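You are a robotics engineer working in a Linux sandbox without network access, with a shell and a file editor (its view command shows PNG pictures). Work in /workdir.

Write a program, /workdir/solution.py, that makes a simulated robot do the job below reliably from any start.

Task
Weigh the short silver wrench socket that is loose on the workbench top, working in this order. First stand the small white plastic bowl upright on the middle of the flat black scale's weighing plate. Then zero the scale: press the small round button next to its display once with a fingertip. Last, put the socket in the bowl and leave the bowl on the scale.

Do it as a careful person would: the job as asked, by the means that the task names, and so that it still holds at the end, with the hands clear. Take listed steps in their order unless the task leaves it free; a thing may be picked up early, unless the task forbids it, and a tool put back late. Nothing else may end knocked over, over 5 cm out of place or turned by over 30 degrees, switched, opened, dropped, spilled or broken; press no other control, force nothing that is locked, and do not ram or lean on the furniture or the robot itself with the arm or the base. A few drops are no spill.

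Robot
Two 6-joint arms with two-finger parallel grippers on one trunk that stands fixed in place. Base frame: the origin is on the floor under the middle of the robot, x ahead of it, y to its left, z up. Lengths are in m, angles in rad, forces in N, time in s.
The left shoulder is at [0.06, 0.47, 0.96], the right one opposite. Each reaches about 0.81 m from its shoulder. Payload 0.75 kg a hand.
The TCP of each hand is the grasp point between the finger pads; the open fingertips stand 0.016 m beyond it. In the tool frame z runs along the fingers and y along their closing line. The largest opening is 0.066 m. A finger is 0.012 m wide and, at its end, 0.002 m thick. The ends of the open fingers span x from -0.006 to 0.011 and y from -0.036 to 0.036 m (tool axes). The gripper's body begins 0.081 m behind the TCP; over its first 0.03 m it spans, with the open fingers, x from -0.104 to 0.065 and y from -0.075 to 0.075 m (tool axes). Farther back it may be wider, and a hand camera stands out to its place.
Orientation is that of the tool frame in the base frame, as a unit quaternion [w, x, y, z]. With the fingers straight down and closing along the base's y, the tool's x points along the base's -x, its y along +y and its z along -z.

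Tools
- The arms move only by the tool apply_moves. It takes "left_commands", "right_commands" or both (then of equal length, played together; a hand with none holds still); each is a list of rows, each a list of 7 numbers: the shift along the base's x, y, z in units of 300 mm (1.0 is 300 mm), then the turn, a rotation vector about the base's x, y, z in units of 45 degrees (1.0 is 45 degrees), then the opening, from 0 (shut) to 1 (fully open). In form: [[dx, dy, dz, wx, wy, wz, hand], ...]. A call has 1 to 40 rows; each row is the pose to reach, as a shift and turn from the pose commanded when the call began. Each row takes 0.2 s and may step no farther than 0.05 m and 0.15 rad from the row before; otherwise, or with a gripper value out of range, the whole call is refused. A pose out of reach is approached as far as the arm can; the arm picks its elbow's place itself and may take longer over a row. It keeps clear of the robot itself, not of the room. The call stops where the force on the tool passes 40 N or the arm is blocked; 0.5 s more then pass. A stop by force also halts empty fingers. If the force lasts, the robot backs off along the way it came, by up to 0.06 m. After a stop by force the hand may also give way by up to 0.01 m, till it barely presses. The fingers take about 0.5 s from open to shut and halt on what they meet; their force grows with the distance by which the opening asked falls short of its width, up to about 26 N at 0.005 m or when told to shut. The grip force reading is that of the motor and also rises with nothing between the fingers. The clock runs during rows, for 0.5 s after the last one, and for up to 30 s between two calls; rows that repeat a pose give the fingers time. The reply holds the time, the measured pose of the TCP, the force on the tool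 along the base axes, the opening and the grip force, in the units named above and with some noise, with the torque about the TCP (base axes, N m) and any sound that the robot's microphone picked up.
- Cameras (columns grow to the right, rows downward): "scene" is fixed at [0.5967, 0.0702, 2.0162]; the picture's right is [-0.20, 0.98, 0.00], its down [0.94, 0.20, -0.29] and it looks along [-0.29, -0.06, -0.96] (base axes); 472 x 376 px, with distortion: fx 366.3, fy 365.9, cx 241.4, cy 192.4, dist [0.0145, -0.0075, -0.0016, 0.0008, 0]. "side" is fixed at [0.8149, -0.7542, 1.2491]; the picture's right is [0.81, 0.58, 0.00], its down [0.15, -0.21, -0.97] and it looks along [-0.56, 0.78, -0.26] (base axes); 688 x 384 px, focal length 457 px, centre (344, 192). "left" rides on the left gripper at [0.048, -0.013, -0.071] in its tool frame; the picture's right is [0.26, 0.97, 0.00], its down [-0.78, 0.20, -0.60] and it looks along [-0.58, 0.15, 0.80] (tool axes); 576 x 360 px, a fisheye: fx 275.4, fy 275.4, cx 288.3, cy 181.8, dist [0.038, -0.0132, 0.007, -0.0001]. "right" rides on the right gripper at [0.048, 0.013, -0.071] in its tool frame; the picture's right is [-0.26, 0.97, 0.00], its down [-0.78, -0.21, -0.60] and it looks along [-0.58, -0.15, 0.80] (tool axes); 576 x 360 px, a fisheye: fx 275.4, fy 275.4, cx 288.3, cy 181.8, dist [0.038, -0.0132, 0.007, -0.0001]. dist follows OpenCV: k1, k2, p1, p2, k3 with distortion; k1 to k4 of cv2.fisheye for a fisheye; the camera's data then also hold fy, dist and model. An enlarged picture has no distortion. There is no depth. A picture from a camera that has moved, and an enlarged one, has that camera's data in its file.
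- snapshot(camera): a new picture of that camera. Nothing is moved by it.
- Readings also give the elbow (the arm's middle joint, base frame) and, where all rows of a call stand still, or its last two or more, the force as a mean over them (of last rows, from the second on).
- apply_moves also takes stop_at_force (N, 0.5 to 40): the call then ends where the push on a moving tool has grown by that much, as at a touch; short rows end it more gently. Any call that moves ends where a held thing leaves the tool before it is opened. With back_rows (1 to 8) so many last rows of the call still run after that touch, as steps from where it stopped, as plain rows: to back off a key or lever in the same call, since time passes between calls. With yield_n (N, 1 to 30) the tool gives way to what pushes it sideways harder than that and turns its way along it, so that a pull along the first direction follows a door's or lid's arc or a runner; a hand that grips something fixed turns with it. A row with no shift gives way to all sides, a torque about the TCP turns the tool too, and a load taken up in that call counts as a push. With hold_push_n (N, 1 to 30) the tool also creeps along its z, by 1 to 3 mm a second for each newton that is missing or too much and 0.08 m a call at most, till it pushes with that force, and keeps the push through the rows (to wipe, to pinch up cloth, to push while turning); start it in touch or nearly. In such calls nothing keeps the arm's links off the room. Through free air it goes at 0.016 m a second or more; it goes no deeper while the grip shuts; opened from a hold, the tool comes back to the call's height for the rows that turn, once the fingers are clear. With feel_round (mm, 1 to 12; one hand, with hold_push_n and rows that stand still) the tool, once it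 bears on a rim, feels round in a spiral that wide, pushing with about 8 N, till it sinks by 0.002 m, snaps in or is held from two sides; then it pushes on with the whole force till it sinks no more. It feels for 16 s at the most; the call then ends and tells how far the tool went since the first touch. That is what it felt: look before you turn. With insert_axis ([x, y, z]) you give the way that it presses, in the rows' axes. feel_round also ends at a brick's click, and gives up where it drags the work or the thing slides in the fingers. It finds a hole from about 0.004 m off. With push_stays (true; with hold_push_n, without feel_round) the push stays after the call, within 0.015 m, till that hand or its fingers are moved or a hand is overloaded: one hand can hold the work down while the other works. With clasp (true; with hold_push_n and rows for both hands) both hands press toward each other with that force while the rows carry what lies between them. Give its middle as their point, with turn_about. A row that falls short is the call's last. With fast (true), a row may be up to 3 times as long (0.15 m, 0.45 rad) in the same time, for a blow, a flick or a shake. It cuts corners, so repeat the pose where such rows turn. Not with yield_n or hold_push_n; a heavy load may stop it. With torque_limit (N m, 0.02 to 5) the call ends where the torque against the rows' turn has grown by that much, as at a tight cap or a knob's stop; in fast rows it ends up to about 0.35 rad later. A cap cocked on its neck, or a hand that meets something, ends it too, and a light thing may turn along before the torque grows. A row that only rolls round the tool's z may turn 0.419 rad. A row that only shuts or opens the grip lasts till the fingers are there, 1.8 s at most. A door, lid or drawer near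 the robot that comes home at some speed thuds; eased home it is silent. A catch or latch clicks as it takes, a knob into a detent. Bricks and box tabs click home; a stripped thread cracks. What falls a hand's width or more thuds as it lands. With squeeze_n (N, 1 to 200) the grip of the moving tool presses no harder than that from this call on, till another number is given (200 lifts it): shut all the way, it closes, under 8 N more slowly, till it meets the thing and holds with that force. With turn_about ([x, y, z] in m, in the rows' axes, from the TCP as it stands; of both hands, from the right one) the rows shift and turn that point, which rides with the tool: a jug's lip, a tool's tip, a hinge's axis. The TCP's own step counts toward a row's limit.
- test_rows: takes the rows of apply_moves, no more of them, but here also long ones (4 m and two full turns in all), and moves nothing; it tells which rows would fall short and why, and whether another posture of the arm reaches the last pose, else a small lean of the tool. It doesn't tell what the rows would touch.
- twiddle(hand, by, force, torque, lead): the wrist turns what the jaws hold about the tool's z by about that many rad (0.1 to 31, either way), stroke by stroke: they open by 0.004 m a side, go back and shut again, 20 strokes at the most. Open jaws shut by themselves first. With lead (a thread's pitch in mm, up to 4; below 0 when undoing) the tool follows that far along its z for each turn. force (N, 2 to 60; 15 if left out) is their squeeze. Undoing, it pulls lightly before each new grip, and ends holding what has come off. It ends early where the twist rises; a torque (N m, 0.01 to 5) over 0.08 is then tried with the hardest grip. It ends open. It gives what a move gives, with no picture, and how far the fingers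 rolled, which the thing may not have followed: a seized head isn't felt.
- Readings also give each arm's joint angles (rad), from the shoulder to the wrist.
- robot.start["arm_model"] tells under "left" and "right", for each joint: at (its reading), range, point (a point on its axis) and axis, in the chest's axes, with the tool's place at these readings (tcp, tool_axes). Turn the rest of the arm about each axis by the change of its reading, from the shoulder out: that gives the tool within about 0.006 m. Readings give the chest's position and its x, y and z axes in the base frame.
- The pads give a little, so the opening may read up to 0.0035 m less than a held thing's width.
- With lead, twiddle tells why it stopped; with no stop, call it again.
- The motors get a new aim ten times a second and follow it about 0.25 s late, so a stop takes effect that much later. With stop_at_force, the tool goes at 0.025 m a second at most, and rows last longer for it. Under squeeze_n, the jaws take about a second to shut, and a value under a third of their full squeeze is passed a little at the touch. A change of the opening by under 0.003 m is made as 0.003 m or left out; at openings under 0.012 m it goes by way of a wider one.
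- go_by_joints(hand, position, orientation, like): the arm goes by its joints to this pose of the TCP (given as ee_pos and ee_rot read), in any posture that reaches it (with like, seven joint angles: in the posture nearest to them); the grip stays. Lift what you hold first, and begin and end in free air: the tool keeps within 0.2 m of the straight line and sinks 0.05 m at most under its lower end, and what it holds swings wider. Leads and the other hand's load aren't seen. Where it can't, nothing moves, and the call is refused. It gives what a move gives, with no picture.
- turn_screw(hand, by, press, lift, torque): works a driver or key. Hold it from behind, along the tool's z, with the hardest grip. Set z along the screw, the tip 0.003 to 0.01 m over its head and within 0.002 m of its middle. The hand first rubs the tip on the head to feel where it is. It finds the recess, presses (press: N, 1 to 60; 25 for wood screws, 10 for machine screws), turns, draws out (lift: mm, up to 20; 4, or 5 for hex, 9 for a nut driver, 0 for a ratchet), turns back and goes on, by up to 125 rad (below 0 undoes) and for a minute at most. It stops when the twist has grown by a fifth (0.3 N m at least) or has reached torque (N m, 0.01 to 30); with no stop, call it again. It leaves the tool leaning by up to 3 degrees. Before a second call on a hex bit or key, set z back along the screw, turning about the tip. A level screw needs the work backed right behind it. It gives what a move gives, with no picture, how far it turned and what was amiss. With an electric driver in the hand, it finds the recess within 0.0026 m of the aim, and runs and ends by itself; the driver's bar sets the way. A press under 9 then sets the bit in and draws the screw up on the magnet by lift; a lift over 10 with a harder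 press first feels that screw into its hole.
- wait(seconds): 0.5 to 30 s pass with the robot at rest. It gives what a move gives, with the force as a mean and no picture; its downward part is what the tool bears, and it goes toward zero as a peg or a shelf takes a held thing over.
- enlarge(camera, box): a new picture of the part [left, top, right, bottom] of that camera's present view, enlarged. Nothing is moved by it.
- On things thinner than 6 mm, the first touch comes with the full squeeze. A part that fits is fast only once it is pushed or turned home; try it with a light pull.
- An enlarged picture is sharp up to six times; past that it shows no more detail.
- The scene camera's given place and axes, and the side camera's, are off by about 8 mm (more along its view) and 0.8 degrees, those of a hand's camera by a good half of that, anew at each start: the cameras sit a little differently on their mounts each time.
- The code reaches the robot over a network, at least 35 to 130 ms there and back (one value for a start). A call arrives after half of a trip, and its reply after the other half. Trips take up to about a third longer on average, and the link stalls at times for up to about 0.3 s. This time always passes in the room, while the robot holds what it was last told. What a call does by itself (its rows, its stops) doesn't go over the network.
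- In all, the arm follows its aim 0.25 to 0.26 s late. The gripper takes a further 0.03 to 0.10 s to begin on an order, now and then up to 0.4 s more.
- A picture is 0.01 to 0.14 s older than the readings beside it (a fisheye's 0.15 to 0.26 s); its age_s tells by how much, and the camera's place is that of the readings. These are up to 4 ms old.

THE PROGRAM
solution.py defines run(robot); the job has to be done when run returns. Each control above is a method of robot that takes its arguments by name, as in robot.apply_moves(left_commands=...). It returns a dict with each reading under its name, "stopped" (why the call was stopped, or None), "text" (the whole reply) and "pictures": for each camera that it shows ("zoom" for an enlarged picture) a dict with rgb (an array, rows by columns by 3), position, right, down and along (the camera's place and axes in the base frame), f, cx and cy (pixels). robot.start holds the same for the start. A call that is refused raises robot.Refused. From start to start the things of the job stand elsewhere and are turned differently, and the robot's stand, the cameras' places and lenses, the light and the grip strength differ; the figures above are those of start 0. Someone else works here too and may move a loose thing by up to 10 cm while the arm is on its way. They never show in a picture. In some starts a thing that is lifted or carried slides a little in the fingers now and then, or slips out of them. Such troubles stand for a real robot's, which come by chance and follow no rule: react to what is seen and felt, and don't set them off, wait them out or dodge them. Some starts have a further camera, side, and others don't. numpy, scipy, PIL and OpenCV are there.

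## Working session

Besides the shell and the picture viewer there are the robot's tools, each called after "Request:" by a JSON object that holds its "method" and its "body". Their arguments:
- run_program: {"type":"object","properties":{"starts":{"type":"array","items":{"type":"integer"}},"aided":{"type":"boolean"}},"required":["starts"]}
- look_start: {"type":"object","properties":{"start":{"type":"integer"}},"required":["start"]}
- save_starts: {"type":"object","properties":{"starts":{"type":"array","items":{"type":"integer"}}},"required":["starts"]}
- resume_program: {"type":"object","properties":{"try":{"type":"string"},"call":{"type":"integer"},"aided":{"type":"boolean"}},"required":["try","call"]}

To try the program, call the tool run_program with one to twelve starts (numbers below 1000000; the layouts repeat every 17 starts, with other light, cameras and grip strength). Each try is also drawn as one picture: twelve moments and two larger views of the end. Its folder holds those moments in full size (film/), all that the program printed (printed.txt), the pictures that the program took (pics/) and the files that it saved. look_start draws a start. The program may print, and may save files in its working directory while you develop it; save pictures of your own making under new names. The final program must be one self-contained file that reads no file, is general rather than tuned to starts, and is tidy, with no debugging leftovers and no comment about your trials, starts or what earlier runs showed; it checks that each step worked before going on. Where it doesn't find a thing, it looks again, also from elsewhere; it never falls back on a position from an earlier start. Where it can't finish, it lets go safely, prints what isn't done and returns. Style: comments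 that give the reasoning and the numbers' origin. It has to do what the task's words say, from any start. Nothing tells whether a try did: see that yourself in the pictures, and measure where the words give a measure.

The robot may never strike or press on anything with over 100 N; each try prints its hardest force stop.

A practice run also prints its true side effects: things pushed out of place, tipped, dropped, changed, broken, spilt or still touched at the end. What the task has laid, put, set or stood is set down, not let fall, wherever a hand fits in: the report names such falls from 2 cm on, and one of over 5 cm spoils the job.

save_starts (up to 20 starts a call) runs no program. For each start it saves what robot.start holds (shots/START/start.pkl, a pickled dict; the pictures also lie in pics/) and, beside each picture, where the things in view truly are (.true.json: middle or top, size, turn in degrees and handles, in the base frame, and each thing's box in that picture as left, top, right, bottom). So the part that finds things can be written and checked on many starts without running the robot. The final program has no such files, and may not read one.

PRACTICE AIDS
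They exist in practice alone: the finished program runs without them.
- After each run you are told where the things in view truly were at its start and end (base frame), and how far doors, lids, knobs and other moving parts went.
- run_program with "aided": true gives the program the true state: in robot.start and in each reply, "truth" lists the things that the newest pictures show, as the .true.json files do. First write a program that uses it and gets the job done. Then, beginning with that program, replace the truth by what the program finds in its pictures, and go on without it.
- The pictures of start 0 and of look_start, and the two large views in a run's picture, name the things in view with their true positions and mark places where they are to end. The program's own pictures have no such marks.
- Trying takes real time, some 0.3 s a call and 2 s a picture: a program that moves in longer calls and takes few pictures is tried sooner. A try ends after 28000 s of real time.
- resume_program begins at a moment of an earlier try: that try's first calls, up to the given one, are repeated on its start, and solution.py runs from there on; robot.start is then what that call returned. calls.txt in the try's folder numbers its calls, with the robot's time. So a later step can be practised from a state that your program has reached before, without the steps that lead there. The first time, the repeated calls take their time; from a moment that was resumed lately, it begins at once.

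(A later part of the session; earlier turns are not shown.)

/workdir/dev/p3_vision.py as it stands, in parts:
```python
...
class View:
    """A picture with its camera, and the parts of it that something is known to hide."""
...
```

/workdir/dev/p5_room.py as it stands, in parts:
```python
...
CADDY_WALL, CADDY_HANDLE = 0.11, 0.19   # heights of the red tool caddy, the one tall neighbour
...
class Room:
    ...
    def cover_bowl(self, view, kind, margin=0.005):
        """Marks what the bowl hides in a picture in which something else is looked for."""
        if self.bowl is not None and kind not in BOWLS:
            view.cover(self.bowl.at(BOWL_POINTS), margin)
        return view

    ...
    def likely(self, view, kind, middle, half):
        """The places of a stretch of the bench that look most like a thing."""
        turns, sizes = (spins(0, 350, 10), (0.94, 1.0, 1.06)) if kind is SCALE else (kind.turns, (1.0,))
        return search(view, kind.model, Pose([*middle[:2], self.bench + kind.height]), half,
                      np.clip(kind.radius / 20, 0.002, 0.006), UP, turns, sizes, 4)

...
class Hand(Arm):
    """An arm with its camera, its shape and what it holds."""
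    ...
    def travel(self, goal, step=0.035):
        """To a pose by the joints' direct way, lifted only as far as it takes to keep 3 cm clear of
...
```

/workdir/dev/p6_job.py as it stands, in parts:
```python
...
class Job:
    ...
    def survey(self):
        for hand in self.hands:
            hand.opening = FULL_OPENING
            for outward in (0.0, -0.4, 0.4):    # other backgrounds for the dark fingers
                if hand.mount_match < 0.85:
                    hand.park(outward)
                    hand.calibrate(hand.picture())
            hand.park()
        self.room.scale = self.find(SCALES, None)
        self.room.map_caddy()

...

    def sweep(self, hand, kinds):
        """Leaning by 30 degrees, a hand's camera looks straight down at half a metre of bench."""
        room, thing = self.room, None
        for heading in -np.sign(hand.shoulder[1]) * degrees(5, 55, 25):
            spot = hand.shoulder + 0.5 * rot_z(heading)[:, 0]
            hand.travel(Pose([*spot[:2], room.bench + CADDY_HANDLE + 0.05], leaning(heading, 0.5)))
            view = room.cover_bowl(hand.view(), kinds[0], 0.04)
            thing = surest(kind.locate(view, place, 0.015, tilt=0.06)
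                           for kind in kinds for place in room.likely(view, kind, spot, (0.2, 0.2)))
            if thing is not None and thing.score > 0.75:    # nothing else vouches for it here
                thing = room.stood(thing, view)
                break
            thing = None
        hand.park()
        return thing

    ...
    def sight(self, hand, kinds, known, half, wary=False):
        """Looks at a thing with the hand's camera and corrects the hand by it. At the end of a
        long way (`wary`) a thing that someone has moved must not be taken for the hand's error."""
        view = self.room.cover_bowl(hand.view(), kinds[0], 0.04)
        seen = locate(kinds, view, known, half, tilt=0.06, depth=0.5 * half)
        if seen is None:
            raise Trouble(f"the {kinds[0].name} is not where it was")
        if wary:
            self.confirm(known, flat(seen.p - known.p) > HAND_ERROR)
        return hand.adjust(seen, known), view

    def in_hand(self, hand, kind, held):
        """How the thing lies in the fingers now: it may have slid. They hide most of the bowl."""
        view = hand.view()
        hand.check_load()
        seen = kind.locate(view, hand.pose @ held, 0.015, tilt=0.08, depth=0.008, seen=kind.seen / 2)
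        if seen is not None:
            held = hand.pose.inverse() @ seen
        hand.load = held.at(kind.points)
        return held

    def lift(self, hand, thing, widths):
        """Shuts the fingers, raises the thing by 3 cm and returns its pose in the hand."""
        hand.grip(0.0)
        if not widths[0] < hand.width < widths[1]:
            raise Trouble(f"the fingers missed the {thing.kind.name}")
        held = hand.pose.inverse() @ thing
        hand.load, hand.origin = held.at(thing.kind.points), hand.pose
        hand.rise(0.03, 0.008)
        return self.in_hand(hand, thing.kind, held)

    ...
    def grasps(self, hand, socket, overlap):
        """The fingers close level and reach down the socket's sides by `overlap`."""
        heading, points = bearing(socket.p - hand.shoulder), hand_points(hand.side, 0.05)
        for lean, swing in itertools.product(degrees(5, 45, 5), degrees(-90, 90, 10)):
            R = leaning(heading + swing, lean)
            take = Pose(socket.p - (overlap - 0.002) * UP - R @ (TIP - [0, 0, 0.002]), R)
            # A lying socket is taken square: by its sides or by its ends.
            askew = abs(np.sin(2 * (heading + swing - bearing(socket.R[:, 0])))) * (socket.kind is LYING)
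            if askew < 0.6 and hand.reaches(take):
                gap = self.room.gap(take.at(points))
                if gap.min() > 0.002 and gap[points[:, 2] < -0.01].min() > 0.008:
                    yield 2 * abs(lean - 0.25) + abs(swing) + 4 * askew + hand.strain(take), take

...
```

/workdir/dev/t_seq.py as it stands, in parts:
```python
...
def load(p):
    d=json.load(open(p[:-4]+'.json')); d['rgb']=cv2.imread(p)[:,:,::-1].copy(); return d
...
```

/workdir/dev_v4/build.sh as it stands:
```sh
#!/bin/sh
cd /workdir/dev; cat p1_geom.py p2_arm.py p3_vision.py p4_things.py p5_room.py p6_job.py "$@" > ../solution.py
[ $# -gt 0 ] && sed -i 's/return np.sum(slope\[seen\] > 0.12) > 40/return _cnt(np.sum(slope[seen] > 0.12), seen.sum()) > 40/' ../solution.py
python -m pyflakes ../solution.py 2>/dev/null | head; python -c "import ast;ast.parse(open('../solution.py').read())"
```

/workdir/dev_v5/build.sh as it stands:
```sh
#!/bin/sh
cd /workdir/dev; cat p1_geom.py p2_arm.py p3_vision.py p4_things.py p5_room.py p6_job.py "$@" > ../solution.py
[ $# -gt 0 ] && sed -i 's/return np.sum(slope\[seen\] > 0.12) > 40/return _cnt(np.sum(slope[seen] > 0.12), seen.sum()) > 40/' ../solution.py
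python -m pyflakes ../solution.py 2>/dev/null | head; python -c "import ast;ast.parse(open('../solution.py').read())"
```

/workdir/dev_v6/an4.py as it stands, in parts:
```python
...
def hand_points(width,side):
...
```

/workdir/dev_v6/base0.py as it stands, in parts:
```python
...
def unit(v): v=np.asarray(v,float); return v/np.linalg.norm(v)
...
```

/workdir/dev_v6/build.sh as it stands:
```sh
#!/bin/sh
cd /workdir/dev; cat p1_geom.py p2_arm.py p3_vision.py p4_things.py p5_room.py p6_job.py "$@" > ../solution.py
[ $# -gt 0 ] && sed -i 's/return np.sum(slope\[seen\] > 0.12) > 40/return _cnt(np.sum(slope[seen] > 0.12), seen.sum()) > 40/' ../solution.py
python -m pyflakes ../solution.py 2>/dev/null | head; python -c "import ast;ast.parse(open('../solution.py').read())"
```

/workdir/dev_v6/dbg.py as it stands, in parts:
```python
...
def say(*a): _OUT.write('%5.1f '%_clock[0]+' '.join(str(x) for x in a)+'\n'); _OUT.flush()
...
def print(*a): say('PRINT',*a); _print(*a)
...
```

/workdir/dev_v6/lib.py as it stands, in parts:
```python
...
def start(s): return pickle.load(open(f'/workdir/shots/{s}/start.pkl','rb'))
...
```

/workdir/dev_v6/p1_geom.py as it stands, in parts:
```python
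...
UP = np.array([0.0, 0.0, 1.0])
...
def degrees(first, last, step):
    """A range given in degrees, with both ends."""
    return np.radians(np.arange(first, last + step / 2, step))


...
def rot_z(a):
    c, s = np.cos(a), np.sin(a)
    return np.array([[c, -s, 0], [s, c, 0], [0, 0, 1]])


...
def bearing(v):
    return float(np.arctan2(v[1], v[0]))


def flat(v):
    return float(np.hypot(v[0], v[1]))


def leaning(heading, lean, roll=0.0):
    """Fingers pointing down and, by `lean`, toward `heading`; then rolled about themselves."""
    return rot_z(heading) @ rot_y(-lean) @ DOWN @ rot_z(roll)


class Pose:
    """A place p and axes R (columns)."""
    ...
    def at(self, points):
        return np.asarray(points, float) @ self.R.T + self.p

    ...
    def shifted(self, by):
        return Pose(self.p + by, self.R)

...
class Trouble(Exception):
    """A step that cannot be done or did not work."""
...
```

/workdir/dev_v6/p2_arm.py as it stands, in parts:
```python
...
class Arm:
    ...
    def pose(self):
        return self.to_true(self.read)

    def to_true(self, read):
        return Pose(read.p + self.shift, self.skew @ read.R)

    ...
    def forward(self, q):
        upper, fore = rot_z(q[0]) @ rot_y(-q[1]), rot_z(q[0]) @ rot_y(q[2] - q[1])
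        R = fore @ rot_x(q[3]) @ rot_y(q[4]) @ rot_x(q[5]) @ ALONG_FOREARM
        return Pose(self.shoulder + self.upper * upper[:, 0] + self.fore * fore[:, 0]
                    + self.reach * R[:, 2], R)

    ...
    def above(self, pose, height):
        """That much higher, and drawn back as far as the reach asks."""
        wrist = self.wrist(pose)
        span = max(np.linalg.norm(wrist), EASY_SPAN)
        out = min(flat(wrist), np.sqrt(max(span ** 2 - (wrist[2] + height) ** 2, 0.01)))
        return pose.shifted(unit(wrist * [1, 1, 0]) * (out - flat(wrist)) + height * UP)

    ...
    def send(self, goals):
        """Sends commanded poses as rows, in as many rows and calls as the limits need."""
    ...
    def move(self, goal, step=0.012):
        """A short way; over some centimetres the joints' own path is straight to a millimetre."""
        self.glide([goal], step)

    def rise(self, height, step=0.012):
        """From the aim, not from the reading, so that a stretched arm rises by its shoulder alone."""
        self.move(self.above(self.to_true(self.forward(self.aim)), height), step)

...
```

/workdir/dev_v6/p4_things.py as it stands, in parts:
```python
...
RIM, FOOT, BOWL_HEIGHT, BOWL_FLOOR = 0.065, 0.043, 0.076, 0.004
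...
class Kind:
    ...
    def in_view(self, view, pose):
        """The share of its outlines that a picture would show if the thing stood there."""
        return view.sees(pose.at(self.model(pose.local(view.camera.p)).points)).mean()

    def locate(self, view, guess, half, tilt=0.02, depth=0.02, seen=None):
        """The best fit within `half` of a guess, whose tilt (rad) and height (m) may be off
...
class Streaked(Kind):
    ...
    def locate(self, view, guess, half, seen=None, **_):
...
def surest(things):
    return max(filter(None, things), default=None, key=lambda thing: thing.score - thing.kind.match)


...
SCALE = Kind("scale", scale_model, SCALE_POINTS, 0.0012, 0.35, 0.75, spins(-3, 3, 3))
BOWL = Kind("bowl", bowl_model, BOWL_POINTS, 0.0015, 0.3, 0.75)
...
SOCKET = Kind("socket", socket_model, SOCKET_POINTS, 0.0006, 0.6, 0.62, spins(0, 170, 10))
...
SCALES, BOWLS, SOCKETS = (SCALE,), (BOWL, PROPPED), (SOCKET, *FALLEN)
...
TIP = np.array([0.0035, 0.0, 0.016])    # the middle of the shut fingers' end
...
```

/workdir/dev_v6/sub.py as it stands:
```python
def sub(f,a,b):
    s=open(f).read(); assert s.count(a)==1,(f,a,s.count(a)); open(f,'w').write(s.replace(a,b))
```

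Request:
{"method": "run_program", "body": {"starts": [0,3,4,7,9,12,13,14,16,18], "aided": true}}

```text
start 0: the program ran to its end; ended at 56 s after 35 calls; force stops 0; side effects: none; picture: runs/034_start0/film.png
truly, at the start (base frame, m): plastic bowl middle [0.417, 0.069, 0.938], turned -72.0 degrees; parts scale pan top [0.488, -0.11, 0.918], turned -90.0 degrees; parts scale tare button middle [0.384, -0.165, 0.919], slid to -0.0 (shut 0.0, open 0.002); socket middle [0.533, -0.36, 0.92], turned 90.0 degrees; parts scale middle [0.47, -0.11, 0.909], turned -90.0 degrees; woodworking vise jaw middle [0.275, -0.37, 0.835], slid to 0.0 (shut -0.12, open 0.044); green mat middle [0.515, -0.41, 0.904], turned -90.0 degrees; ball-peen hammer middle [0.568, 0.425, 0.913], turned -6.0 degrees
truly, at the end (base frame, m): plastic bowl middle [0.417, 0.069, 0.938], turned -72.0 degrees; parts scale pan top [0.488, -0.11, 0.918], turned -90.0 degrees; parts scale tare button middle [0.384, -0.165, 0.919], slid to -0.0 (shut 0.0, open 0.002); socket middle [0.533, -0.36, 0.92], turned 90.0 degrees; woodworking vise jaw middle [0.275, -0.37, 0.835], slid to 0.0 (shut -0.12, open 0.044); pliers jaw middle [0.473, -0.623, 0.908], turned to 0.0 degrees (shut 0.0, open 28.0); green mat middle [0.515, -0.41, 0.904], turned -90.0 degrees; combination pliers middle [0.475, -0.643, 0.908], turned -8.0 degrees; woodworking vise handle middle [0.222, -0.374, 0.741], turned to 0.0 degrees (shut 0.0, open 360.0)
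truly, parts that move: parts scale tare button slides from 0 (shut) to 2 (open) mm: -0 at the start, -0 to -0 on the way, -0 at the end; woodworking vise jaw slides from -120 (shut) to 44 (open) mm: 0 at the start, 0 to 0 on the way, 0 at the end; pliers jaw turns from 0 (shut) to 28 (open) degrees: 0 at the start, 0 to 0 on the way, 0 at the end; woodworking vise handle turns from 0 (shut) to 360 (open) degrees: 0 at the start, 0 to 0 on the way, 0 at the end; grinder disc turns from 0 (shut) to 360 (open) degrees: 0 at the start, 0 to 0 on the way, 0 at the end

start 3: the program ran to its end; ended at 57 s after 35 calls; force stops 0; side effects: none; picture: runs/034_start3/film.png
truly, at the start (base frame, m): plastic bowl middle [0.512, 0.129, 0.938], turned -105.0 degrees; parts scale pan top [0.588, -0.06, 0.918], turned -90.0 degrees; parts scale tare button middle [0.484, -0.115, 0.919], slid to -0.0 (shut 0.0, open 0.002); socket middle [0.661, -0.343, 0.92], turned -164.0 degrees; woodworking vise jaw middle [0.375, -0.32, 0.835], slid to 0.0 (shut -0.12, open 0.044); parts scale middle [0.57, -0.06, 0.909], turned -90.0 degrees; green mat middle [0.615, -0.36, 0.904], turned -90.0 degrees; woodworking vise handle middle [0.322, -0.324, 0.741], turned to 0.0 degrees (shut 0.0, open 360.0)
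truly, at the end (base frame, m): plastic bowl middle [0.512, 0.129, 0.938], turned -105.0 degrees; parts scale pan top [0.588, -0.06, 0.918], turned -90.0 degrees; parts scale tare button middle [0.484, -0.115, 0.919], slid to -0.0 (shut 0.0, open 0.002); socket middle [0.661, -0.343, 0.92], turned -164.0 degrees; woodworking vise jaw middle [0.375, -0.32, 0.835], slid to 0.0 (shut -0.12, open 0.044); pliers jaw middle [0.573, -0.573, 0.908], turned to 0.0 degrees (shut 0.0, open 28.0); combination pliers middle [0.575, -0.593, 0.908], turned -8.0 degrees; woodworking vise handle middle [0.322, -0.324, 0.741], turned to 0.0 degrees (shut 0.0, open 360.0)
truly, parts that move: parts scale tare button slides from 0 (shut) to 2 (open) mm: -0 at the start, -0 to -0 on the way, -0 at the end; woodworking vise jaw slides from -120 (shut) to 44 (open) mm: 0 at the start, 0 to 0 on the way, 0 at the end; woodworking vise handle turns from 0 (shut) to 360 (open) degrees: 0 at the start, 0 to 0 on the way, 0 at the end; pliers jaw turns from 0 (shut) to 28 (open) degrees: 0 at the start, 0 to 0 on the way, 0 at the end

start 4: the program ran to its end; ended at 58 s after 35 calls; force stops 0; side effects: none; picture: runs/034_start4/film.png
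truly, at the start (base frame, m): plastic bowl middle [0.461, 0.274, 0.938], turned -172.0 degrees; parts scale pan top [0.488, 0.09, 0.918], turned -90.0 degrees; parts scale tare button middle [0.384, 0.035, 0.919], slid to -0.0 (shut 0.0, open 0.002); socket middle [0.568, -0.161, 0.92], turned 19.0 degrees; combination pliers middle [0.475, -0.443, 0.908], turned -8.0 degrees; pliers jaw middle [0.473, -0.423, 0.908], turned to 0.0 degrees (shut 0.0, open 28.0); parts scale middle [0.47, 0.09, 0.909], turned -90.0 degrees; green mat middle [0.515, -0.21, 0.904], turned -90.0 degrees; sandpaper sheet middle [0.612, -0.627, 0.903], its own corners [[0.482, -0.541, 0.903], [0.622, -0.783, 0.903], [0.743, -0.713, 0.903], [0.603, -0.471, 0.903]], 100% lying open; wooden lath middle [0.63, -0.61, 0.913], turned -78.0 degrees; woodworking vise jaw middle [0.275, -0.17, 0.835], slid to 0.0 (shut -0.12, open 0.044)
truly, at the end (base frame, m): plastic bowl middle [0.461, 0.274, 0.938], turned -172.0 degrees; parts scale pan top [0.488, 0.09, 0.918], turned -90.0 degrees; parts scale tare button middle [0.384, 0.035, 0.919], slid to -0.0 (shut 0.0, open 0.002); socket middle [0.568, -0.161, 0.92], turned 19.0 degrees; pliers jaw middle [0.473, -0.423, 0.908], turned to 0.0 degrees (shut 0.0, open 28.0); combination pliers middle [0.475, -0.443, 0.908], turned -8.0 degrees; woodworking vise jaw middle [0.275, -0.17, 0.835], slid to 0.0 (shut -0.12, open 0.044); green mat middle [0.515, -0.21, 0.904], turned -90.0 degrees
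truly, parts that move: parts scale tare button slides from 0 (shut) to 2 (open) mm: -0 at the start, -0 to -0 on the way, -0 at the end; pliers jaw turns from 0 (shut) to 28 (open) degrees: 0 at the start, 0 to 0 on the way, 0 at the end; woodworking vise jaw slides from -120 (shut) to 44 (open) mm: 0 at the start, 0 to 0 on the way, 0 at the end

start 7: the program ran to its end; ended at 58 s after 35 calls; force stops 0; side effects: none; picture: runs/034_start7/film.png
truly, at the start (base frame, m): plastic bowl middle [0.54, 0.066, 0.938], turned 167.0 degrees; parts scale pan top [0.538, -0.11, 0.918], turned -90.0 degrees; parts scale tare button middle [0.434, -0.165, 0.919], slid to -0.0 (shut 0.0, open 0.002); socket middle [0.602, -0.416, 0.92], turned -126.0 degrees; parts scale middle [0.52, -0.11, 0.909], turned -90.0 degrees; woodworking vise jaw middle [0.325, -0.37, 0.835], slid to 0.0 (shut -0.12, open 0.044); green mat middle [0.565, -0.41, 0.904], turned -90.0 degrees
truly, at the end (base frame, m): plastic bowl middle [0.54, 0.066, 0.938], turned 167.0 degrees; parts scale pan top [0.538, -0.11, 0.918], turned -90.0 degrees; parts scale tare button middle [0.434, -0.165, 0.919], slid to -0.0 (shut 0.0, open 0.002); socket middle [0.602, -0.416, 0.92], turned -126.0 degrees; woodworking vise jaw middle [0.325, -0.37, 0.835], slid to 0.0 (shut -0.12, open 0.044); pliers jaw middle [0.523, -0.623, 0.908], turned to 0.0 degrees (shut 0.0, open 28.0); green mat middle [0.565, -0.41, 0.904], turned -90.0 degrees; combination pliers middle [0.525, -0.643, 0.908], turned -8.0 degrees; woodworking vise handle middle [0.272, -0.374, 0.741], turned to 0.0 degrees (shut 0.0, open 360.0)
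truly, parts that move: parts scale tare button slides from 0 (shut) to 2 (open) mm: -0 at the start, -0 to -0 on the way, -0 at the end; woodworking vise jaw slides from -120 (shut) to 44 (open) mm: 0 at the start, 0 to 0 on the way, 0 at the end; pliers jaw turns from 0 (shut) to 28 (open) degrees: 0 at the start, 0 to 0 on the way, 0 at the end; woodworking vise handle turns from 0 (shut) to 360 (open) degrees: 0 at the start, 0 to 0 on the way, 0 at the end; grinder disc turns from 0 (shut) to 360 (open) degrees: 0 at the start, 0 to 0 on the way, 0 at the end; right top bench drawer slides from 0 (shut) to 451 (open) mm: 0 at the start, 0 to 0 on the way, 0 at the end

start 9: the program ran to its end; ended at 58 s after 35 calls; force stops 0; side effects: none; picture: runs/034_start9/film.png
truly, at the start (base frame, m): plastic bowl middle [0.442, 0.288, 0.938], turned 174.0 degrees; parts scale pan top [0.488, 0.09, 0.918], turned -90.0 degrees; parts scale tare button middle [0.384, 0.035, 0.919], slid to -0.0 (shut 0.0, open 0.002); socket middle [0.552, -0.254, 0.92], turned -53.0 degrees; combination pliers middle [0.475, -0.443, 0.908], turned -8.0 degrees; pliers jaw middle [0.473, -0.423, 0.908], turned to 0.0 degrees (shut 0.0, open 28.0); parts scale middle [0.47, 0.09, 0.909], turned -90.0 degrees; green mat middle [0.515, -0.21, 0.904], turned -90.0 degrees; sandpaper sheet middle [0.612, -0.627, 0.903], its own corners [[0.482, -0.541, 0.903], [0.622, -0.783, 0.903], [0.743, -0.713, 0.903], [0.603, -0.471, 0.903]], 100% lying open; wooden lath middle [0.63, -0.61, 0.913], turned -78.0 degrees; woodworking vise jaw middle [0.275, -0.17, 0.835], slid to 0.0 (shut -0.12, open 0.044)
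truly, at the end (base frame, m): plastic bowl middle [0.442, 0.288, 0.938], turned 174.0 degrees; parts scale pan top [0.488, 0.09, 0.918], turned -90.0 degrees; parts scale tare button middle [0.384, 0.035, 0.919], slid to -0.0 (shut 0.0, open 0.002); socket middle [0.552, -0.254, 0.92], turned -53.0 degrees; combination pliers middle [0.475, -0.443, 0.908], turned -8.0 degrees; pliers jaw middle [0.473, -0.423, 0.908], turned to 0.0 degrees (shut 0.0, open 28.0); woodworking vise jaw middle [0.275, -0.17, 0.835], slid to 0.0 (shut -0.12, open 0.044); green mat middle [0.515, -0.21, 0.904], turned -90.0 degrees
truly, parts that move: parts scale tare button slides from 0 (shut) to 2 (open) mm: -0 at the start, -0 to -0 on the way, -0 at the end; pliers jaw turns from 0 (shut) to 28 (open) degrees: 0 at the start, 0 to 0 on the way, 0 at the end; woodworking vise jaw slides from -120 (shut) to 44 (open) mm: 0 at the start, 0 to 0 on the way, 0 at the end; woodworking vise handle turns from 0 (shut) to 360 (open) degrees: 0 at the start, 0 to 0 on the way, 0 at the end

start 12: the program ran to its end; ended at 58 s after 35 calls; force stops 0; side effects: none; picture: runs/034_start12/film.png
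truly, at the start (base frame, m): plastic bowl middle [0.565, 0.082, 0.938], turned -174.0 degrees; parts scale pan top [0.538, -0.11, 0.918], turned -90.0 degrees; parts scale tare button middle [0.434, -0.165, 0.919], slid to -0.0 (shut 0.0, open 0.002); socket middle [0.632, -0.428, 0.92], turned -134.0 degrees; parts scale middle [0.52, -0.11, 0.909], turned -90.0 degrees; woodworking vise jaw middle [0.325, -0.37, 0.835], slid to 0.0 (shut -0.12, open 0.044); green mat middle [0.565, -0.41, 0.904], turned -90.0 degrees
truly, at the end (base frame, m): plastic bowl middle [0.565, 0.082, 0.938], turned -174.0 degrees; parts scale pan top [0.538, -0.11, 0.918], turned -90.0 degrees; parts scale tare button middle [0.434, -0.165, 0.919], slid to -0.0 (shut 0.0, open 0.002); socket middle [0.632, -0.428, 0.92], turned -134.0 degrees; woodworking vise jaw middle [0.325, -0.37, 0.835], slid to 0.0 (shut -0.12, open 0.044); pliers jaw middle [0.523, -0.623, 0.908], turned to 0.0 degrees (shut 0.0, open 28.0); green mat middle [0.565, -0.41, 0.904], turned -90.0 degrees; combination pliers middle [0.525, -0.643, 0.908], turned -8.0 degrees; woodworking vise handle middle [0.272, -0.374, 0.741], turned to 0.0 degrees (shut 0.0, open 360.0)
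truly, parts that move: parts scale tare button slides from 0 (shut) to 2 (open) mm: -0 at the start, -0 to -0 on the way, -0 at the end; woodworking vise jaw slides from -120 (shut) to 44 (open) mm: 0 at the start, 0 to 0 on the way, 0 at the end; pliers jaw turns from 0 (shut) to 28 (open) degrees: 0 at the start, 0 to 0 on the way, 0 at the end; woodworking vise handle turns from 0 (shut) to 360 (open) degrees: 0 at the start, 0 to 0 on the way, 0 at the end; grinder disc turns from 0 (shut) to 360 (open) degrees: 0 at the start, 0 to 0 on the way, 0 at the end

start 13: the program ran to its end; ended at 62 s after 35 calls; force stops 0; side effects: none; picture: runs/034_start13/film.png
truly, at the start (base frame, m): plastic bowl middle [0.546, 0.167, 0.938], turned -89.0 degrees; parts scale pan top [0.538, -0.01, 0.918], turned -90.0 degrees; parts scale tare button middle [0.434, -0.065, 0.919], slid to -0.0 (shut 0.0, open 0.002); socket middle [0.532, -0.201, 0.92], turned 145.0 degrees; woodworking vise jaw middle [0.325, -0.27, 0.835], slid to 0.0 (shut -0.12, open 0.044); parts scale middle [0.52, -0.01, 0.909], turned -90.0 degrees; green mat middle [0.565, -0.31, 0.904], turned -90.0 degrees; woodworking vise handle middle [0.272, -0.274, 0.741], turned to 0.0 degrees (shut 0.0, open 360.0)
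truly, at the end (base frame, m): plastic bowl middle [0.546, 0.167, 0.938], turned -89.0 degrees; parts scale pan top [0.538, -0.01, 0.918], turned -90.0 degrees; parts scale tare button middle [0.434, -0.065, 0.919], slid to -0.0 (shut 0.0, open 0.002); socket middle [0.532, -0.201, 0.92], turned 145.0 degrees; pliers jaw middle [0.523, -0.523, 0.908], turned to 0.0 degrees (shut 0.0, open 28.0); combination pliers middle [0.525, -0.543, 0.908], turned -8.0 degrees; woodworking vise jaw middle [0.325, -0.27, 0.835], slid to 0.0 (shut -0.12, open 0.044); green mat middle [0.565, -0.31, 0.904], turned -90.0 degrees
truly, parts that move: parts scale tare button slides from 0 (shut) to 2 (open) mm: -0 at the start, -0 to -0 on the way, -0 at the end; woodworking vise jaw slides from -120 (shut) to 44 (open) mm: 0 at the start, 0 to 0 on the way, 0 at the end; woodworking vise handle turns from 0 (shut) to 360 (open) degrees: 0 at the start, 0 to 0 on the way, 0 at the end; pliers jaw turns from 0 (shut) to 28 (open) degrees: 0 at the start, 0 to 0 on the way, 0 at the end

start 14: the program ran to its end; ended at 57 s after 35 calls; force stops 0; side effects: none; picture: runs/034_start14/film.png
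truly, at the start (base frame, m): plastic bowl middle [0.485, 0.262, 0.938], turned 177.0 degrees; parts scale pan top [0.488, 0.09, 0.918], turned -90.0 degrees; parts scale tare button middle [0.384, 0.035, 0.919], slid to -0.0 (shut 0.0, open 0.002); socket middle [0.441, -0.161, 0.92], turned -47.0 degrees; combination pliers middle [0.475, -0.443, 0.908], turned -8.0 degrees; pliers jaw middle [0.473, -0.423, 0.908], turned to 0.0 degrees (shut 0.0, open 28.0); parts scale middle [0.47, 0.09, 0.909], turned -90.0 degrees; green mat middle [0.515, -0.21, 0.904], turned -90.0 degrees; sandpaper sheet middle [0.612, -0.627, 0.903], its own corners [[0.482, -0.541, 0.903], [0.622, -0.783, 0.903], [0.743, -0.713, 0.903], [0.603, -0.471, 0.903]], 100% lying open; wooden lath middle [0.63, -0.61, 0.913], turned -78.0 degrees; woodworking vise jaw middle [0.275, -0.17, 0.835], slid to 0.0 (shut -0.12, open 0.044)
truly, at the end (base frame, m): plastic bowl middle [0.485, 0.262, 0.938], turned 177.0 degrees; parts scale pan top [0.488, 0.09, 0.918], turned -90.0 degrees; parts scale tare button middle [0.384, 0.035, 0.919], slid to -0.0 (shut 0.0, open 0.002); socket middle [0.441, -0.161, 0.92], turned -47.0 degrees; pliers jaw middle [0.473, -0.423, 0.908], turned to 0.0 degrees (shut 0.0, open 28.0); combination pliers middle [0.475, -0.443, 0.908], turned -8.0 degrees; woodworking vise jaw middle [0.275, -0.17, 0.835], slid to 0.0 (shut -0.12, open 0.044); green mat middle [0.515, -0.21, 0.904], turned -90.0 degrees
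truly, parts that move: parts scale tare button slides from 0 (shut) to 2 (open) mm: -0 at the start, -0 to -0 on the way, -0 at the end; pliers jaw turns from 0 (shut) to 28 (open) degrees: 0 at the start, 0 to 0 on the way, 0 at the end; woodworking vise jaw slides from -120 (shut) to 44 (open) mm: 0 at the start, 0 to 0 on the way, 0 at the end; woodworking vise handle turns from 0 (shut) to 360 (open) degrees: 0 at the start, 0 to 0 on the way, 0 at the end

start 16: the program ran to its end; ended at 59 s after 35 calls; force stops 0; side effects: none; picture: runs/034_start16/film.png
truly, at the start (base frame, m): plastic bowl middle [0.54, 0.166, 0.938], turned -84.0 degrees; parts scale pan top [0.588, -0.01, 0.918], turned -90.0 degrees; parts scale tare button middle [0.484, -0.065, 0.919], slid to -0.0 (shut 0.0, open 0.002); socket middle [0.576, -0.328, 0.92], turned -111.0 degrees; woodworking vise jaw middle [0.375, -0.27, 0.835], slid to 0.0 (shut -0.12, open 0.044); parts scale middle [0.57, -0.01, 0.909], turned -90.0 degrees; green mat middle [0.615, -0.31, 0.904], turned -90.0 degrees; woodworking vise handle middle [0.322, -0.274, 0.741], turned to 0.0 degrees (shut 0.0, open 360.0)
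truly, at the end (base frame, m): plastic bowl middle [0.54, 0.166, 0.938], turned -84.0 degrees; parts scale pan top [0.588, -0.01, 0.918], turned -90.0 degrees; parts scale tare button middle [0.484, -0.065, 0.919], slid to -0.0 (shut 0.0, open 0.002); socket middle [0.576, -0.328, 0.92], turned -111.0 degrees; woodworking vise jaw middle [0.375, -0.27, 0.835], slid to 0.0 (shut -0.12, open 0.044); pliers jaw middle [0.573, -0.523, 0.908], turned to 0.0 degrees (shut 0.0, open 28.0); combination pliers middle [0.575, -0.543, 0.908], turned -8.0 degrees
truly, parts that move: parts scale tare button slides from 0 (shut) to 2 (open) mm: -0 at the start, -0 to -0 on the way, -0 at the end; woodworking vise jaw slides from -120 (shut) to 44 (open) mm: 0 at the start, 0 to 0 on the way, 0 at the end; woodworking vise handle turns from 0 (shut) to 360 (open) degrees: 0 at the start, 0 to 0 on the way, 0 at the end; pliers jaw turns from 0 (shut) to 28 (open) degrees: 0 at the start, 0 to 0 on the way, 0 at the end

start 18: the program ran to its end; ended at 58 s after 35 calls; force stops 0; side effects: none; picture: runs/034_start18/film.png
truly, at the start (base frame, m): plastic bowl middle [0.431, 0.132, 0.938], turned 100.0 degrees; parts scale pan top [0.488, -0.06, 0.918], turned -90.0 degrees; parts scale tare button middle [0.384, -0.115, 0.919], slid to -0.0 (shut 0.0, open 0.002); socket middle [0.532, -0.309, 0.92], turned 131.0 degrees; parts scale middle [0.47, -0.06, 0.909], turned -90.0 degrees; woodworking vise jaw middle [0.275, -0.32, 0.835], slid to 0.0 (shut -0.12, open 0.044); green mat middle [0.515, -0.36, 0.904], turned -90.0 degrees; ball-peen hammer middle [0.568, 0.475, 0.913], turned -6.0 degrees; woodworking vise handle middle [0.222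, -0.324, 0.741], turned to 0.0 degrees (shut 0.0, open 360.0)
truly, at the end (base frame, m): plastic bowl middle [0.431, 0.132, 0.938], turned 100.0 degrees; parts scale pan top [0.488, -0.06, 0.918], turned -90.0 degrees; parts scale tare button middle [0.384, -0.115, 0.919], slid to -0.0 (shut 0.0, open 0.002); socket middle [0.532, -0.309, 0.92], turned 131.0 degrees; pliers jaw middle [0.473, -0.573, 0.908], turned to 0.0 degrees (shut 0.0, open 28.0); combination pliers middle [0.475, -0.593, 0.908], turned -8.0 degrees; woodworking vise jaw middle [0.275, -0.32, 0.835], slid to 0.0 (shut -0.12, open 0.044); green mat middle [0.515, -0.36, 0.904], turned -90.0 degrees; woodworking vise handle middle [0.222, -0.324, 0.741], turned to 0.0 degrees (shut 0.0, open 360.0)
truly, parts that move: parts scale tare button slides from 0 (shut) to 2 (open) mm: -0 at the start, -0 to -0 on the way, -0 at the end; woodworking vise jaw slides from -120 (shut) to 44 (open) mm: 0 at the start, 0 to 0 on the way, 0 at the end; woodworking vise handle turns from 0 (shut) to 360 (open) degrees: 0 at the start, 0 to 0 on the way, 0 at the end; pliers jaw turns from 0 (shut) to 28 (open) degrees: 0 at the start, 0 to 0 on the way, 0 at the end; grinder disc turns from 0 (shut) to 360 (open) degrees: 0 at the start, 0 to 0 on the way, 0 at the end
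```

```bash
cd /workdir/dev; ./build.sh; cat > t_sweep.py <<'E'
exec(open('/workdir/dev/lib.py').read())
import time
class Rb: pass
N={'scale':'parts scale','bowl':'plastic bowl','socket':'socket'}
rb=Rb(); rb.start=start(0); room=Job(rb).room
for f in sorted(glob.glob('/workdir/runs/034_start*/sweep.pkl'))[int(sys.argv[1])::2]:
    print(f.split('/')[3])
    O=pickle.load(open(f,'rb')); res={k:[] for k in N}
    for side,heading,spot,pic,cam,covers,bench,T in O:
        room.bench=bench
        for kind in (SCALE,BOWL,SOCKET):
            v=View(pic,Pose(*cam)); v.covers=list(covers); t=time.time()
            th=surest(kind.locate(v,pl,0.015,tilt=0.06) for pl in room.likely(v,kind,spot,(0.2,0.2)))
            tr=np.array(T[N[kind.name]]['centre'])+[0,0,kind.height/2]
            inv=kind.in_view(v,Pose(tr,rot_z(0)))
            if th is not None: res[kind.name].append('%s%d:%.2f(%d mm)'%(side[0],round(np.degrees(heading)),th.score,flat(th.p-tr)*1e3))
            elif inv>0.7 and np.abs(tr-spot)[:2].max()<0.2: res[kind.name].append('%s%d:miss'%(side[0],round(np.degrees(heading))))
    for k in res: print('  ',k,*res[k],flush=True)
E
python3 t_sweep.py 0 > /tmp/a.txt & python3 t_sweep.py 1 > /tmp/b.txt; wait; cat /tmp/a.txt /tmp/b.txt; cd ../runs/034_start3/pics; python3 /workdir/mont.py /workdir/m.png 4 0.6 $(ls *_left.png *_right.png | tail -20 | sort | tail -8)
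```

```text
034_start0
   scale l-55:0.78(6 mm) r35:miss r55:0.88(5 mm)
   bowl l-35:0.84(15 mm) l-55:0.88(10 mm) r55:0.76(6 mm)
   socket r-5:0.94(7 mm) r15:0.86(3 mm) r35:miss
034_start13
   scale l-35:0.79(4 mm) l-55:0.83(2 mm) r35:0.82(7 mm) r55:0.89(12 mm)
   bowl l-15:0.97(4 mm) l-35:0.95(2 mm)
   socket r15:0.96(4 mm) r35:0.86(7 mm)
034_start16
   scale l-35:0.77(8 mm) r35:0.80(5 mm)
   bowl l-15:0.93(8 mm) l-35:0.94(3 mm)
   socket r-5:0.98(16 mm) r15:0.88(8 mm)
034_start3
   scale l-55:0.72(17 mm) r35:0.85(16 mm) r55:0.73(21 mm)
   bowl l-15:0.87(5 mm) l-35:0.95(10 mm) l-55:0.58(14 mm) r55:0.47(19 mm)
   socket r-5:0.96(9 mm) r15:0.94(13 mm)
034_start7
   scale r-5:0.49(215 mm) r35:0.82(7 mm) r55:0.86(8 mm)
   bowl l-35:0.72(6 mm) l-55:0.71(11 mm) r55:0.61(8 mm)
   socket r-5:0.98(5 mm) r15:0.98(8 mm)
034_start12
   scale l-55:0.66(6 mm) r35:0.89(9 mm) r55:0.84(25 mm)
   bowl l-35:0.79(4 mm) l-55:0.61(9 mm)
   socket r-5:0.93(9 mm) r15:0.98(18 mm)
034_start14
   scale l-35:0.86(4 mm) l-55:0.90(6 mm) r55:0.85(16 mm)
   bowl l-15:0.83(7 mm) l-35:1.00(6 mm)
   socket r15:0.96(4 mm) r35:0.85(9 mm) r55:1.00(14 mm)
034_start18
   scale l-55:0.85(13 mm) r35:0.83(12 mm) r55:0.90(10 mm)
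   bowl l-15:0.73(5 mm) l-35:0.86(8 mm) l-55:0.92(9 mm)
   socket r15:0.86(11 mm) r35:1.00(14 mm)
034_start4
   scale l-35:0.90(4 mm) l-55:0.90(5 mm) r55:0.72(7 mm)
   bowl l-15:0.75(2 mm) l-35:1.00(1 mm)
   socket r15:1.00(8 mm) r35:0.96(3 mm)
034_start9
   scale l-35:0.83(5 mm) l-55:0.88(2 mm) r55:0.82(5 mm)
   bowl l-15:0.58(6 mm) l-35:0.93(5 mm)
   socket r15:0.93(3 mm) r35:0.98(8 mm)
```

View /workdir/m.png

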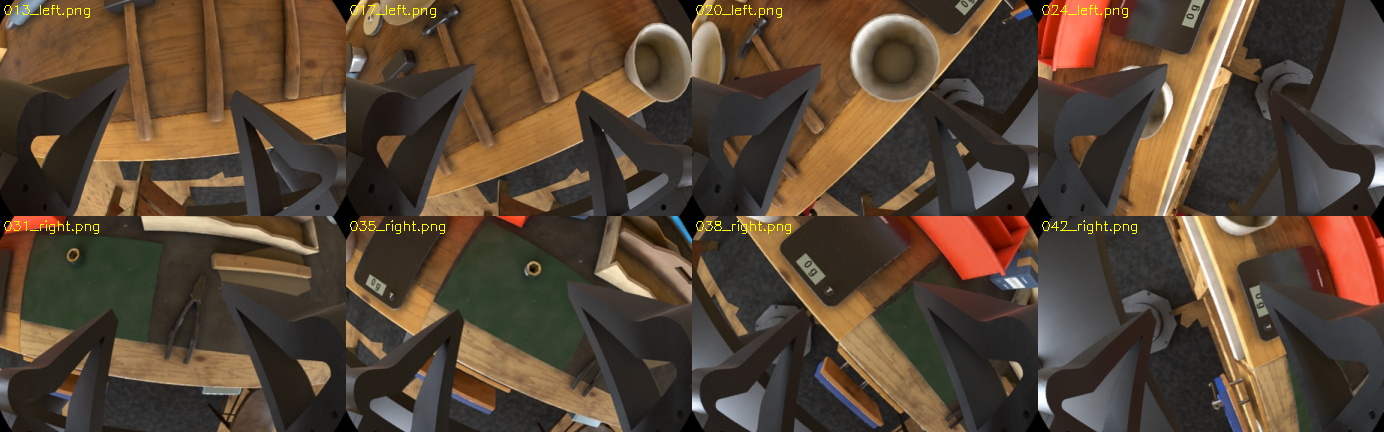

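```bash
cd /workdir/dev; sed 's/for kind in (SCALE,BOWL,SOCKET)/for kind in (INVERTED,LYING,PROPPED)/; s/res\[kind.name\].append(.%s%d:%.2f(%d mm).%(side\[0\]/res[kind.name].append("%s%d:%.2f(%d mm)"%({INVERTED:"I",LYING:"L",PROPPED:"P"}[kind]+side[0]/; s/elif inv>0.7/elif 0 and inv>0.7/' t_sweep.py > t_sweep2.py; python3 t_sweep2.py 0 > /tmp/a.txt & python3 t_sweep2.py 1 > /tmp/b.txt; wait; cat /tmp/a.txt /tmp/b.txt | grep -v "scale$"
```

```text
034_start0
   bowl Pl-35:0.87(14 mm) Pl-55:0.91(1 mm) Pr55:0.82(6 mm)
   socket Ll5:0.59(751 mm) Ll-55:0.61(318 mm) Lr-5:0.62(3 mm) Lr15:0.63(268 mm) Lr35:0.65(307 mm) Lr55:0.75(263 mm)
034_start13
   bowl Pl-15:0.97(4 mm) Pl-35:0.96(10 mm)
   socket Ll5:0.53(693 mm) Ll-35:0.72(222 mm) Ll-55:0.72(227 mm) Lr15:0.64(13 mm) Lr35:0.73(201 mm) Lr55:0.70(189 mm)
034_start16
   bowl Pl-15:0.98(8 mm) Pl-35:0.95(2 mm)
   socket Ll-35:0.67(350 mm) Ll-55:0.69(347 mm) Lr-5:0.62(337 mm) Lr15:0.67(210 mm) Lr35:0.68(301 mm) Lr55:0.68(308 mm)
034_start3
   bowl Pl-15:0.87(4 mm) Pl-35:0.96(10 mm) Pl-55:0.57(28 mm) Pr55:0.52(34 mm)
   socket Ll-15:0.54(574 mm) Ll-55:0.61(435 mm) Lr-5:0.65(474 mm) Lr15:0.61(14 mm) Lr35:0.65(277 mm) Lr55:0.66(322 mm)
034_start7
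   bowl Pl-35:0.78(5 mm) Pl-55:0.74(11 mm) Pr55:0.67(7 mm)
   socket Ll-15:0.63(977 mm) Ll-35:0.53(502 mm) Ll-55:0.60(385 mm) Lr-5:0.63(13 mm) Lr15:0.59(4 mm) Lr35:0.73(375 mm) Lr55:0.67(366 mm)
034_start12
   bowl Pl-35:0.82(13 mm) Pl-55:0.64(25 mm) Pr55:0.69(21 mm)
   socket Ll5:0.61(1114 mm) Ll-15:0.59(989 mm) Ll-35:0.51(586 mm) Ll-55:0.65(393 mm) Lr-5:0.64(14 mm) Lr15:0.63(157 mm) Lr35:0.68(405 mm) Lr55:0.63(410 mm)
034_start14
   bowl Pl5:0.55(429 mm) Pl-15:0.87(15 mm) Pl-35:1.00(6 mm)
   socket Ll5:0.59(777 mm) Ll-35:0.62(244 mm) Ll-55:0.70(238 mm) Lr15:0.64(18 mm) Lr35:0.61(157 mm) Lr55:0.62(261 mm)
034_start18
   bowl Pl-15:0.72(4 mm) Pl-35:0.87(3 mm) Pl-55:0.94(9 mm)
   socket Ll5:0.59(738 mm) Ll-55:0.62(303 mm) Lr-5:0.59(212 mm) Ir15:0.72(12 mm) Lr35:0.69(285 mm) Lr55:0.69(320 mm)
034_start4
   bowl Pl-15:0.76(12 mm) Pl-35:1.00(1 mm)
   socket Ll5:0.58(748 mm) Ll-35:0.68(295 mm) Ll-55:0.74(297 mm) Lr15:0.59(15 mm) Lr35:0.66(11 mm) Lr55:0.76(298 mm)
034_start9
   bowl Pl5:0.43(450 mm) Pl-35:0.97(5 mm)
   socket Ll-35:0.67(372 mm) Ll-55:0.70(366 mm) Ir15:0.72(3 mm) Lr15:0.65(5 mm) Lr35:0.60(225 mm) Lr55:0.68(302 mm)
```

```bash
cd /workdir/dev; python3 - <<'E'
from sub import sub
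sub('p6_job.py','''        for hand in self.hands:
            thing = thing or self.sweep(hand, kinds)''','''        for hand in self.hands:
            thing = thing or self.sweep(hand, kinds[0])''')
sub('p6_job.py','''    def sweep(self, hand, kinds):
        """Leaning by 30 degrees, a hand's camera looks straight down at half a metre of bench."""
        room, thing = self.room, None
        for heading in -np.sign(hand.shoulder[1]) * degrees(5, 55, 25):
            spot = hand.shoulder + 0.5 * rot_z(heading)[:, 0]
            hand.travel(Pose([*spot[:2], room.bench + CADDY_HANDLE + 0.05], leaning(heading, 0.5)))
            view = room.cover_bowl(hand.view(), kinds[0], 0.04)
            thing = surest(kind.locate(view, place, 0.015, tilt=0.06)
                           for kind in kinds for place in room.likely(view, kind, spot, (0.2, 0.2)))
''','''    def sweep(self, hand, kind):
        """With the hand leaning by 30 degrees and rolled by 150, its camera looks straight down."""
        room, thing, inward = self.room, None, -np.sign(hand.shoulder[1])
        for heading in inward * degrees(-5, 55, 20):
            spot = hand.shoulder + 0.52 * rot_z(heading)[:, 0]
            R = leaning(heading, 0.5, 2.6 * inward)
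            hand.travel(Pose([*spot[:2], room.bench + CADDY_HANDLE + 0.04], R))
            view = room.cover_bowl(hand.view(), kind, 0.02)
            thing = surest(kind.locate(view, place, 0.015, tilt=0.06)
                           for place in room.likely(view, kind, spot, (0.2, 0.2)))
''')
sub('p6_job.py','''        view = self.room.cover_bowl(hand.view(), kinds[0], 0.04)
        seen = locate(kinds, view, known, half, tilt=0.06, depth=0.5 * half)''','''        view = hand.view()
        if kinds is SCALES:     # a socket that the hand can take stands before the bowl, if near it
            self.room.cover_bowl(view, SCALE, 0.04)
        seen = locate(kinds, view, known, half, tilt=0.06, depth=0.5 * half)''')
sub('p6_job.py','''        """Shuts the fingers, raises the thing by 3 cm and returns its pose in the hand."""''','''        """Shuts the fingers, raises the thing by 3 cm and returns its pose in the hand.
        A socket that has fallen under the bowl's flaring wall is drawn out as it rises."""''')
sub('p6_job.py','''        hand.rise(0.03, 0.008)
        return self.in_hand''','''        out = np.zeros(3) if self.room.bowl is None else (thing.p - self.room.bowl.p) * [1, 1, 0]
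        hand.rise(0.03, 0.008, unit(out) * max(0.0, RIM + 0.02 - flat(out)))
        return self.in_hand''')
sub('p2_arm.py','''    def rise(self, height, step=0.012):
        """From the aim, not from the reading, so that a stretched arm rises by its shoulder alone."""
        self.move(self.above(self.to_true(self.forward(self.aim)), height), step)''','''    def rise(self, height, step=0.012, aside=0.0):
        """From the aim, not from the reading, so that a stretched arm rises by its shoulder alone."""
        self.move(self.above(self.to_true(self.forward(self.aim)).shifted(aside), height), step)''')
sub('p6_job.py','''        """The fingers close level and reach down the socket's sides by `overlap`."""
        heading, points = bearing(socket.p - hand.shoulder), hand_points(hand.side, 0.05)
''','''        """The fingers close level and reach down the socket's sides by `overlap`. The line between
        their tips must be clear too, or they would pinch the bowl's wall along with a socket beside it."""
        between = TIP + np.outer(np.linspace(-0.025, 0.025, 13), [0, 1, 0])
        points = np.vstack([hand_points(hand.side, 0.05), between])
        heading = bearing(socket.p - hand.shoulder)
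''')
E
grep -n "cover_bowl" p*.py
cat > f_rim.py <<'E'

# ---- DEV: let the socket go just outside the bowl's rim, to practise the recovery
import zlib
_F={'left':1}
_travel=Hand.travel
def _ftravel(s,goal,step=0.035):
    rng=np.random.default_rng(zlib.crc32(s.robot.start['pictures']['scene']['rgb'].tobytes()))
    b=s.room.bowl
    if len(s.load)==24 and _F['left'] and flat(goal.at(s.load).mean(axis=0)-b.p)<0.06:
        _F['left']-=1; r=rng.uniform(0.066,0.085); here=s.pose.at(s.load).mean(axis=0)
        d=unit((here-b.p)*[1,1,0]); R=s.pose.R
        g=Pose(b.p+0.1*d,R); g=g.shifted(g.p-g.at(s.load).mean(axis=0)); g=g.shifted(UP*(s.room.bench+0.03-g.at(s.load)[:,2].min()))
        # put it low beside the bowl with the fingers leaning toward it, and let go
        R=leaning(bearing(-d) if s.side=='right' else bearing(b.p-s.shoulder),0.55)
        g=Pose(b.p+r*d,R); g=g.shifted((g.p-g.at(s.load).mean(axis=0))*[1,1,0]); g=g.shifted(UP*(s.room.bench+0.021-g.at(s.load)[:,2].min()))
        _travel(s,s.above(g.shifted(0.035*d),0.01)); s.move(g,0.006)
        s.opening=s.width+0.012; s.send([s.command]*3); s.load,s.origin=np.empty((0,3)),None; s.move(s.above(g.shifted(0.04*d),0.04))
        say('FAULT at r %.3f'%r,s.pose.p*1e3)
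        raise Trouble('dev drop')
    return _travel(s,goal,step)
Hand.travel=_ftravel
E
./build.sh dbg.py f_rim.py
```

```text
p5_room.py:51:    def cover_bowl(self, view, kind, margin=0.005):
p5_room.py:59:        view = self.cover_bowl(self.view(guess.p, kinds[0].radius + half + 0.02), kinds[0])
p5_room.py:65:        view = self.cover_bowl(self.view(thing.p, kind.radius + 0.04), kind)
p5_room.py:93:            view = self.cover_bowl(self.view(), kinds[0])
p6_job.py:79:            view = room.cover_bowl(hand.view(), kind, 0.02)
p6_job.py:108:            self.room.cover_bowl(view, SCALE, 0.04)
```

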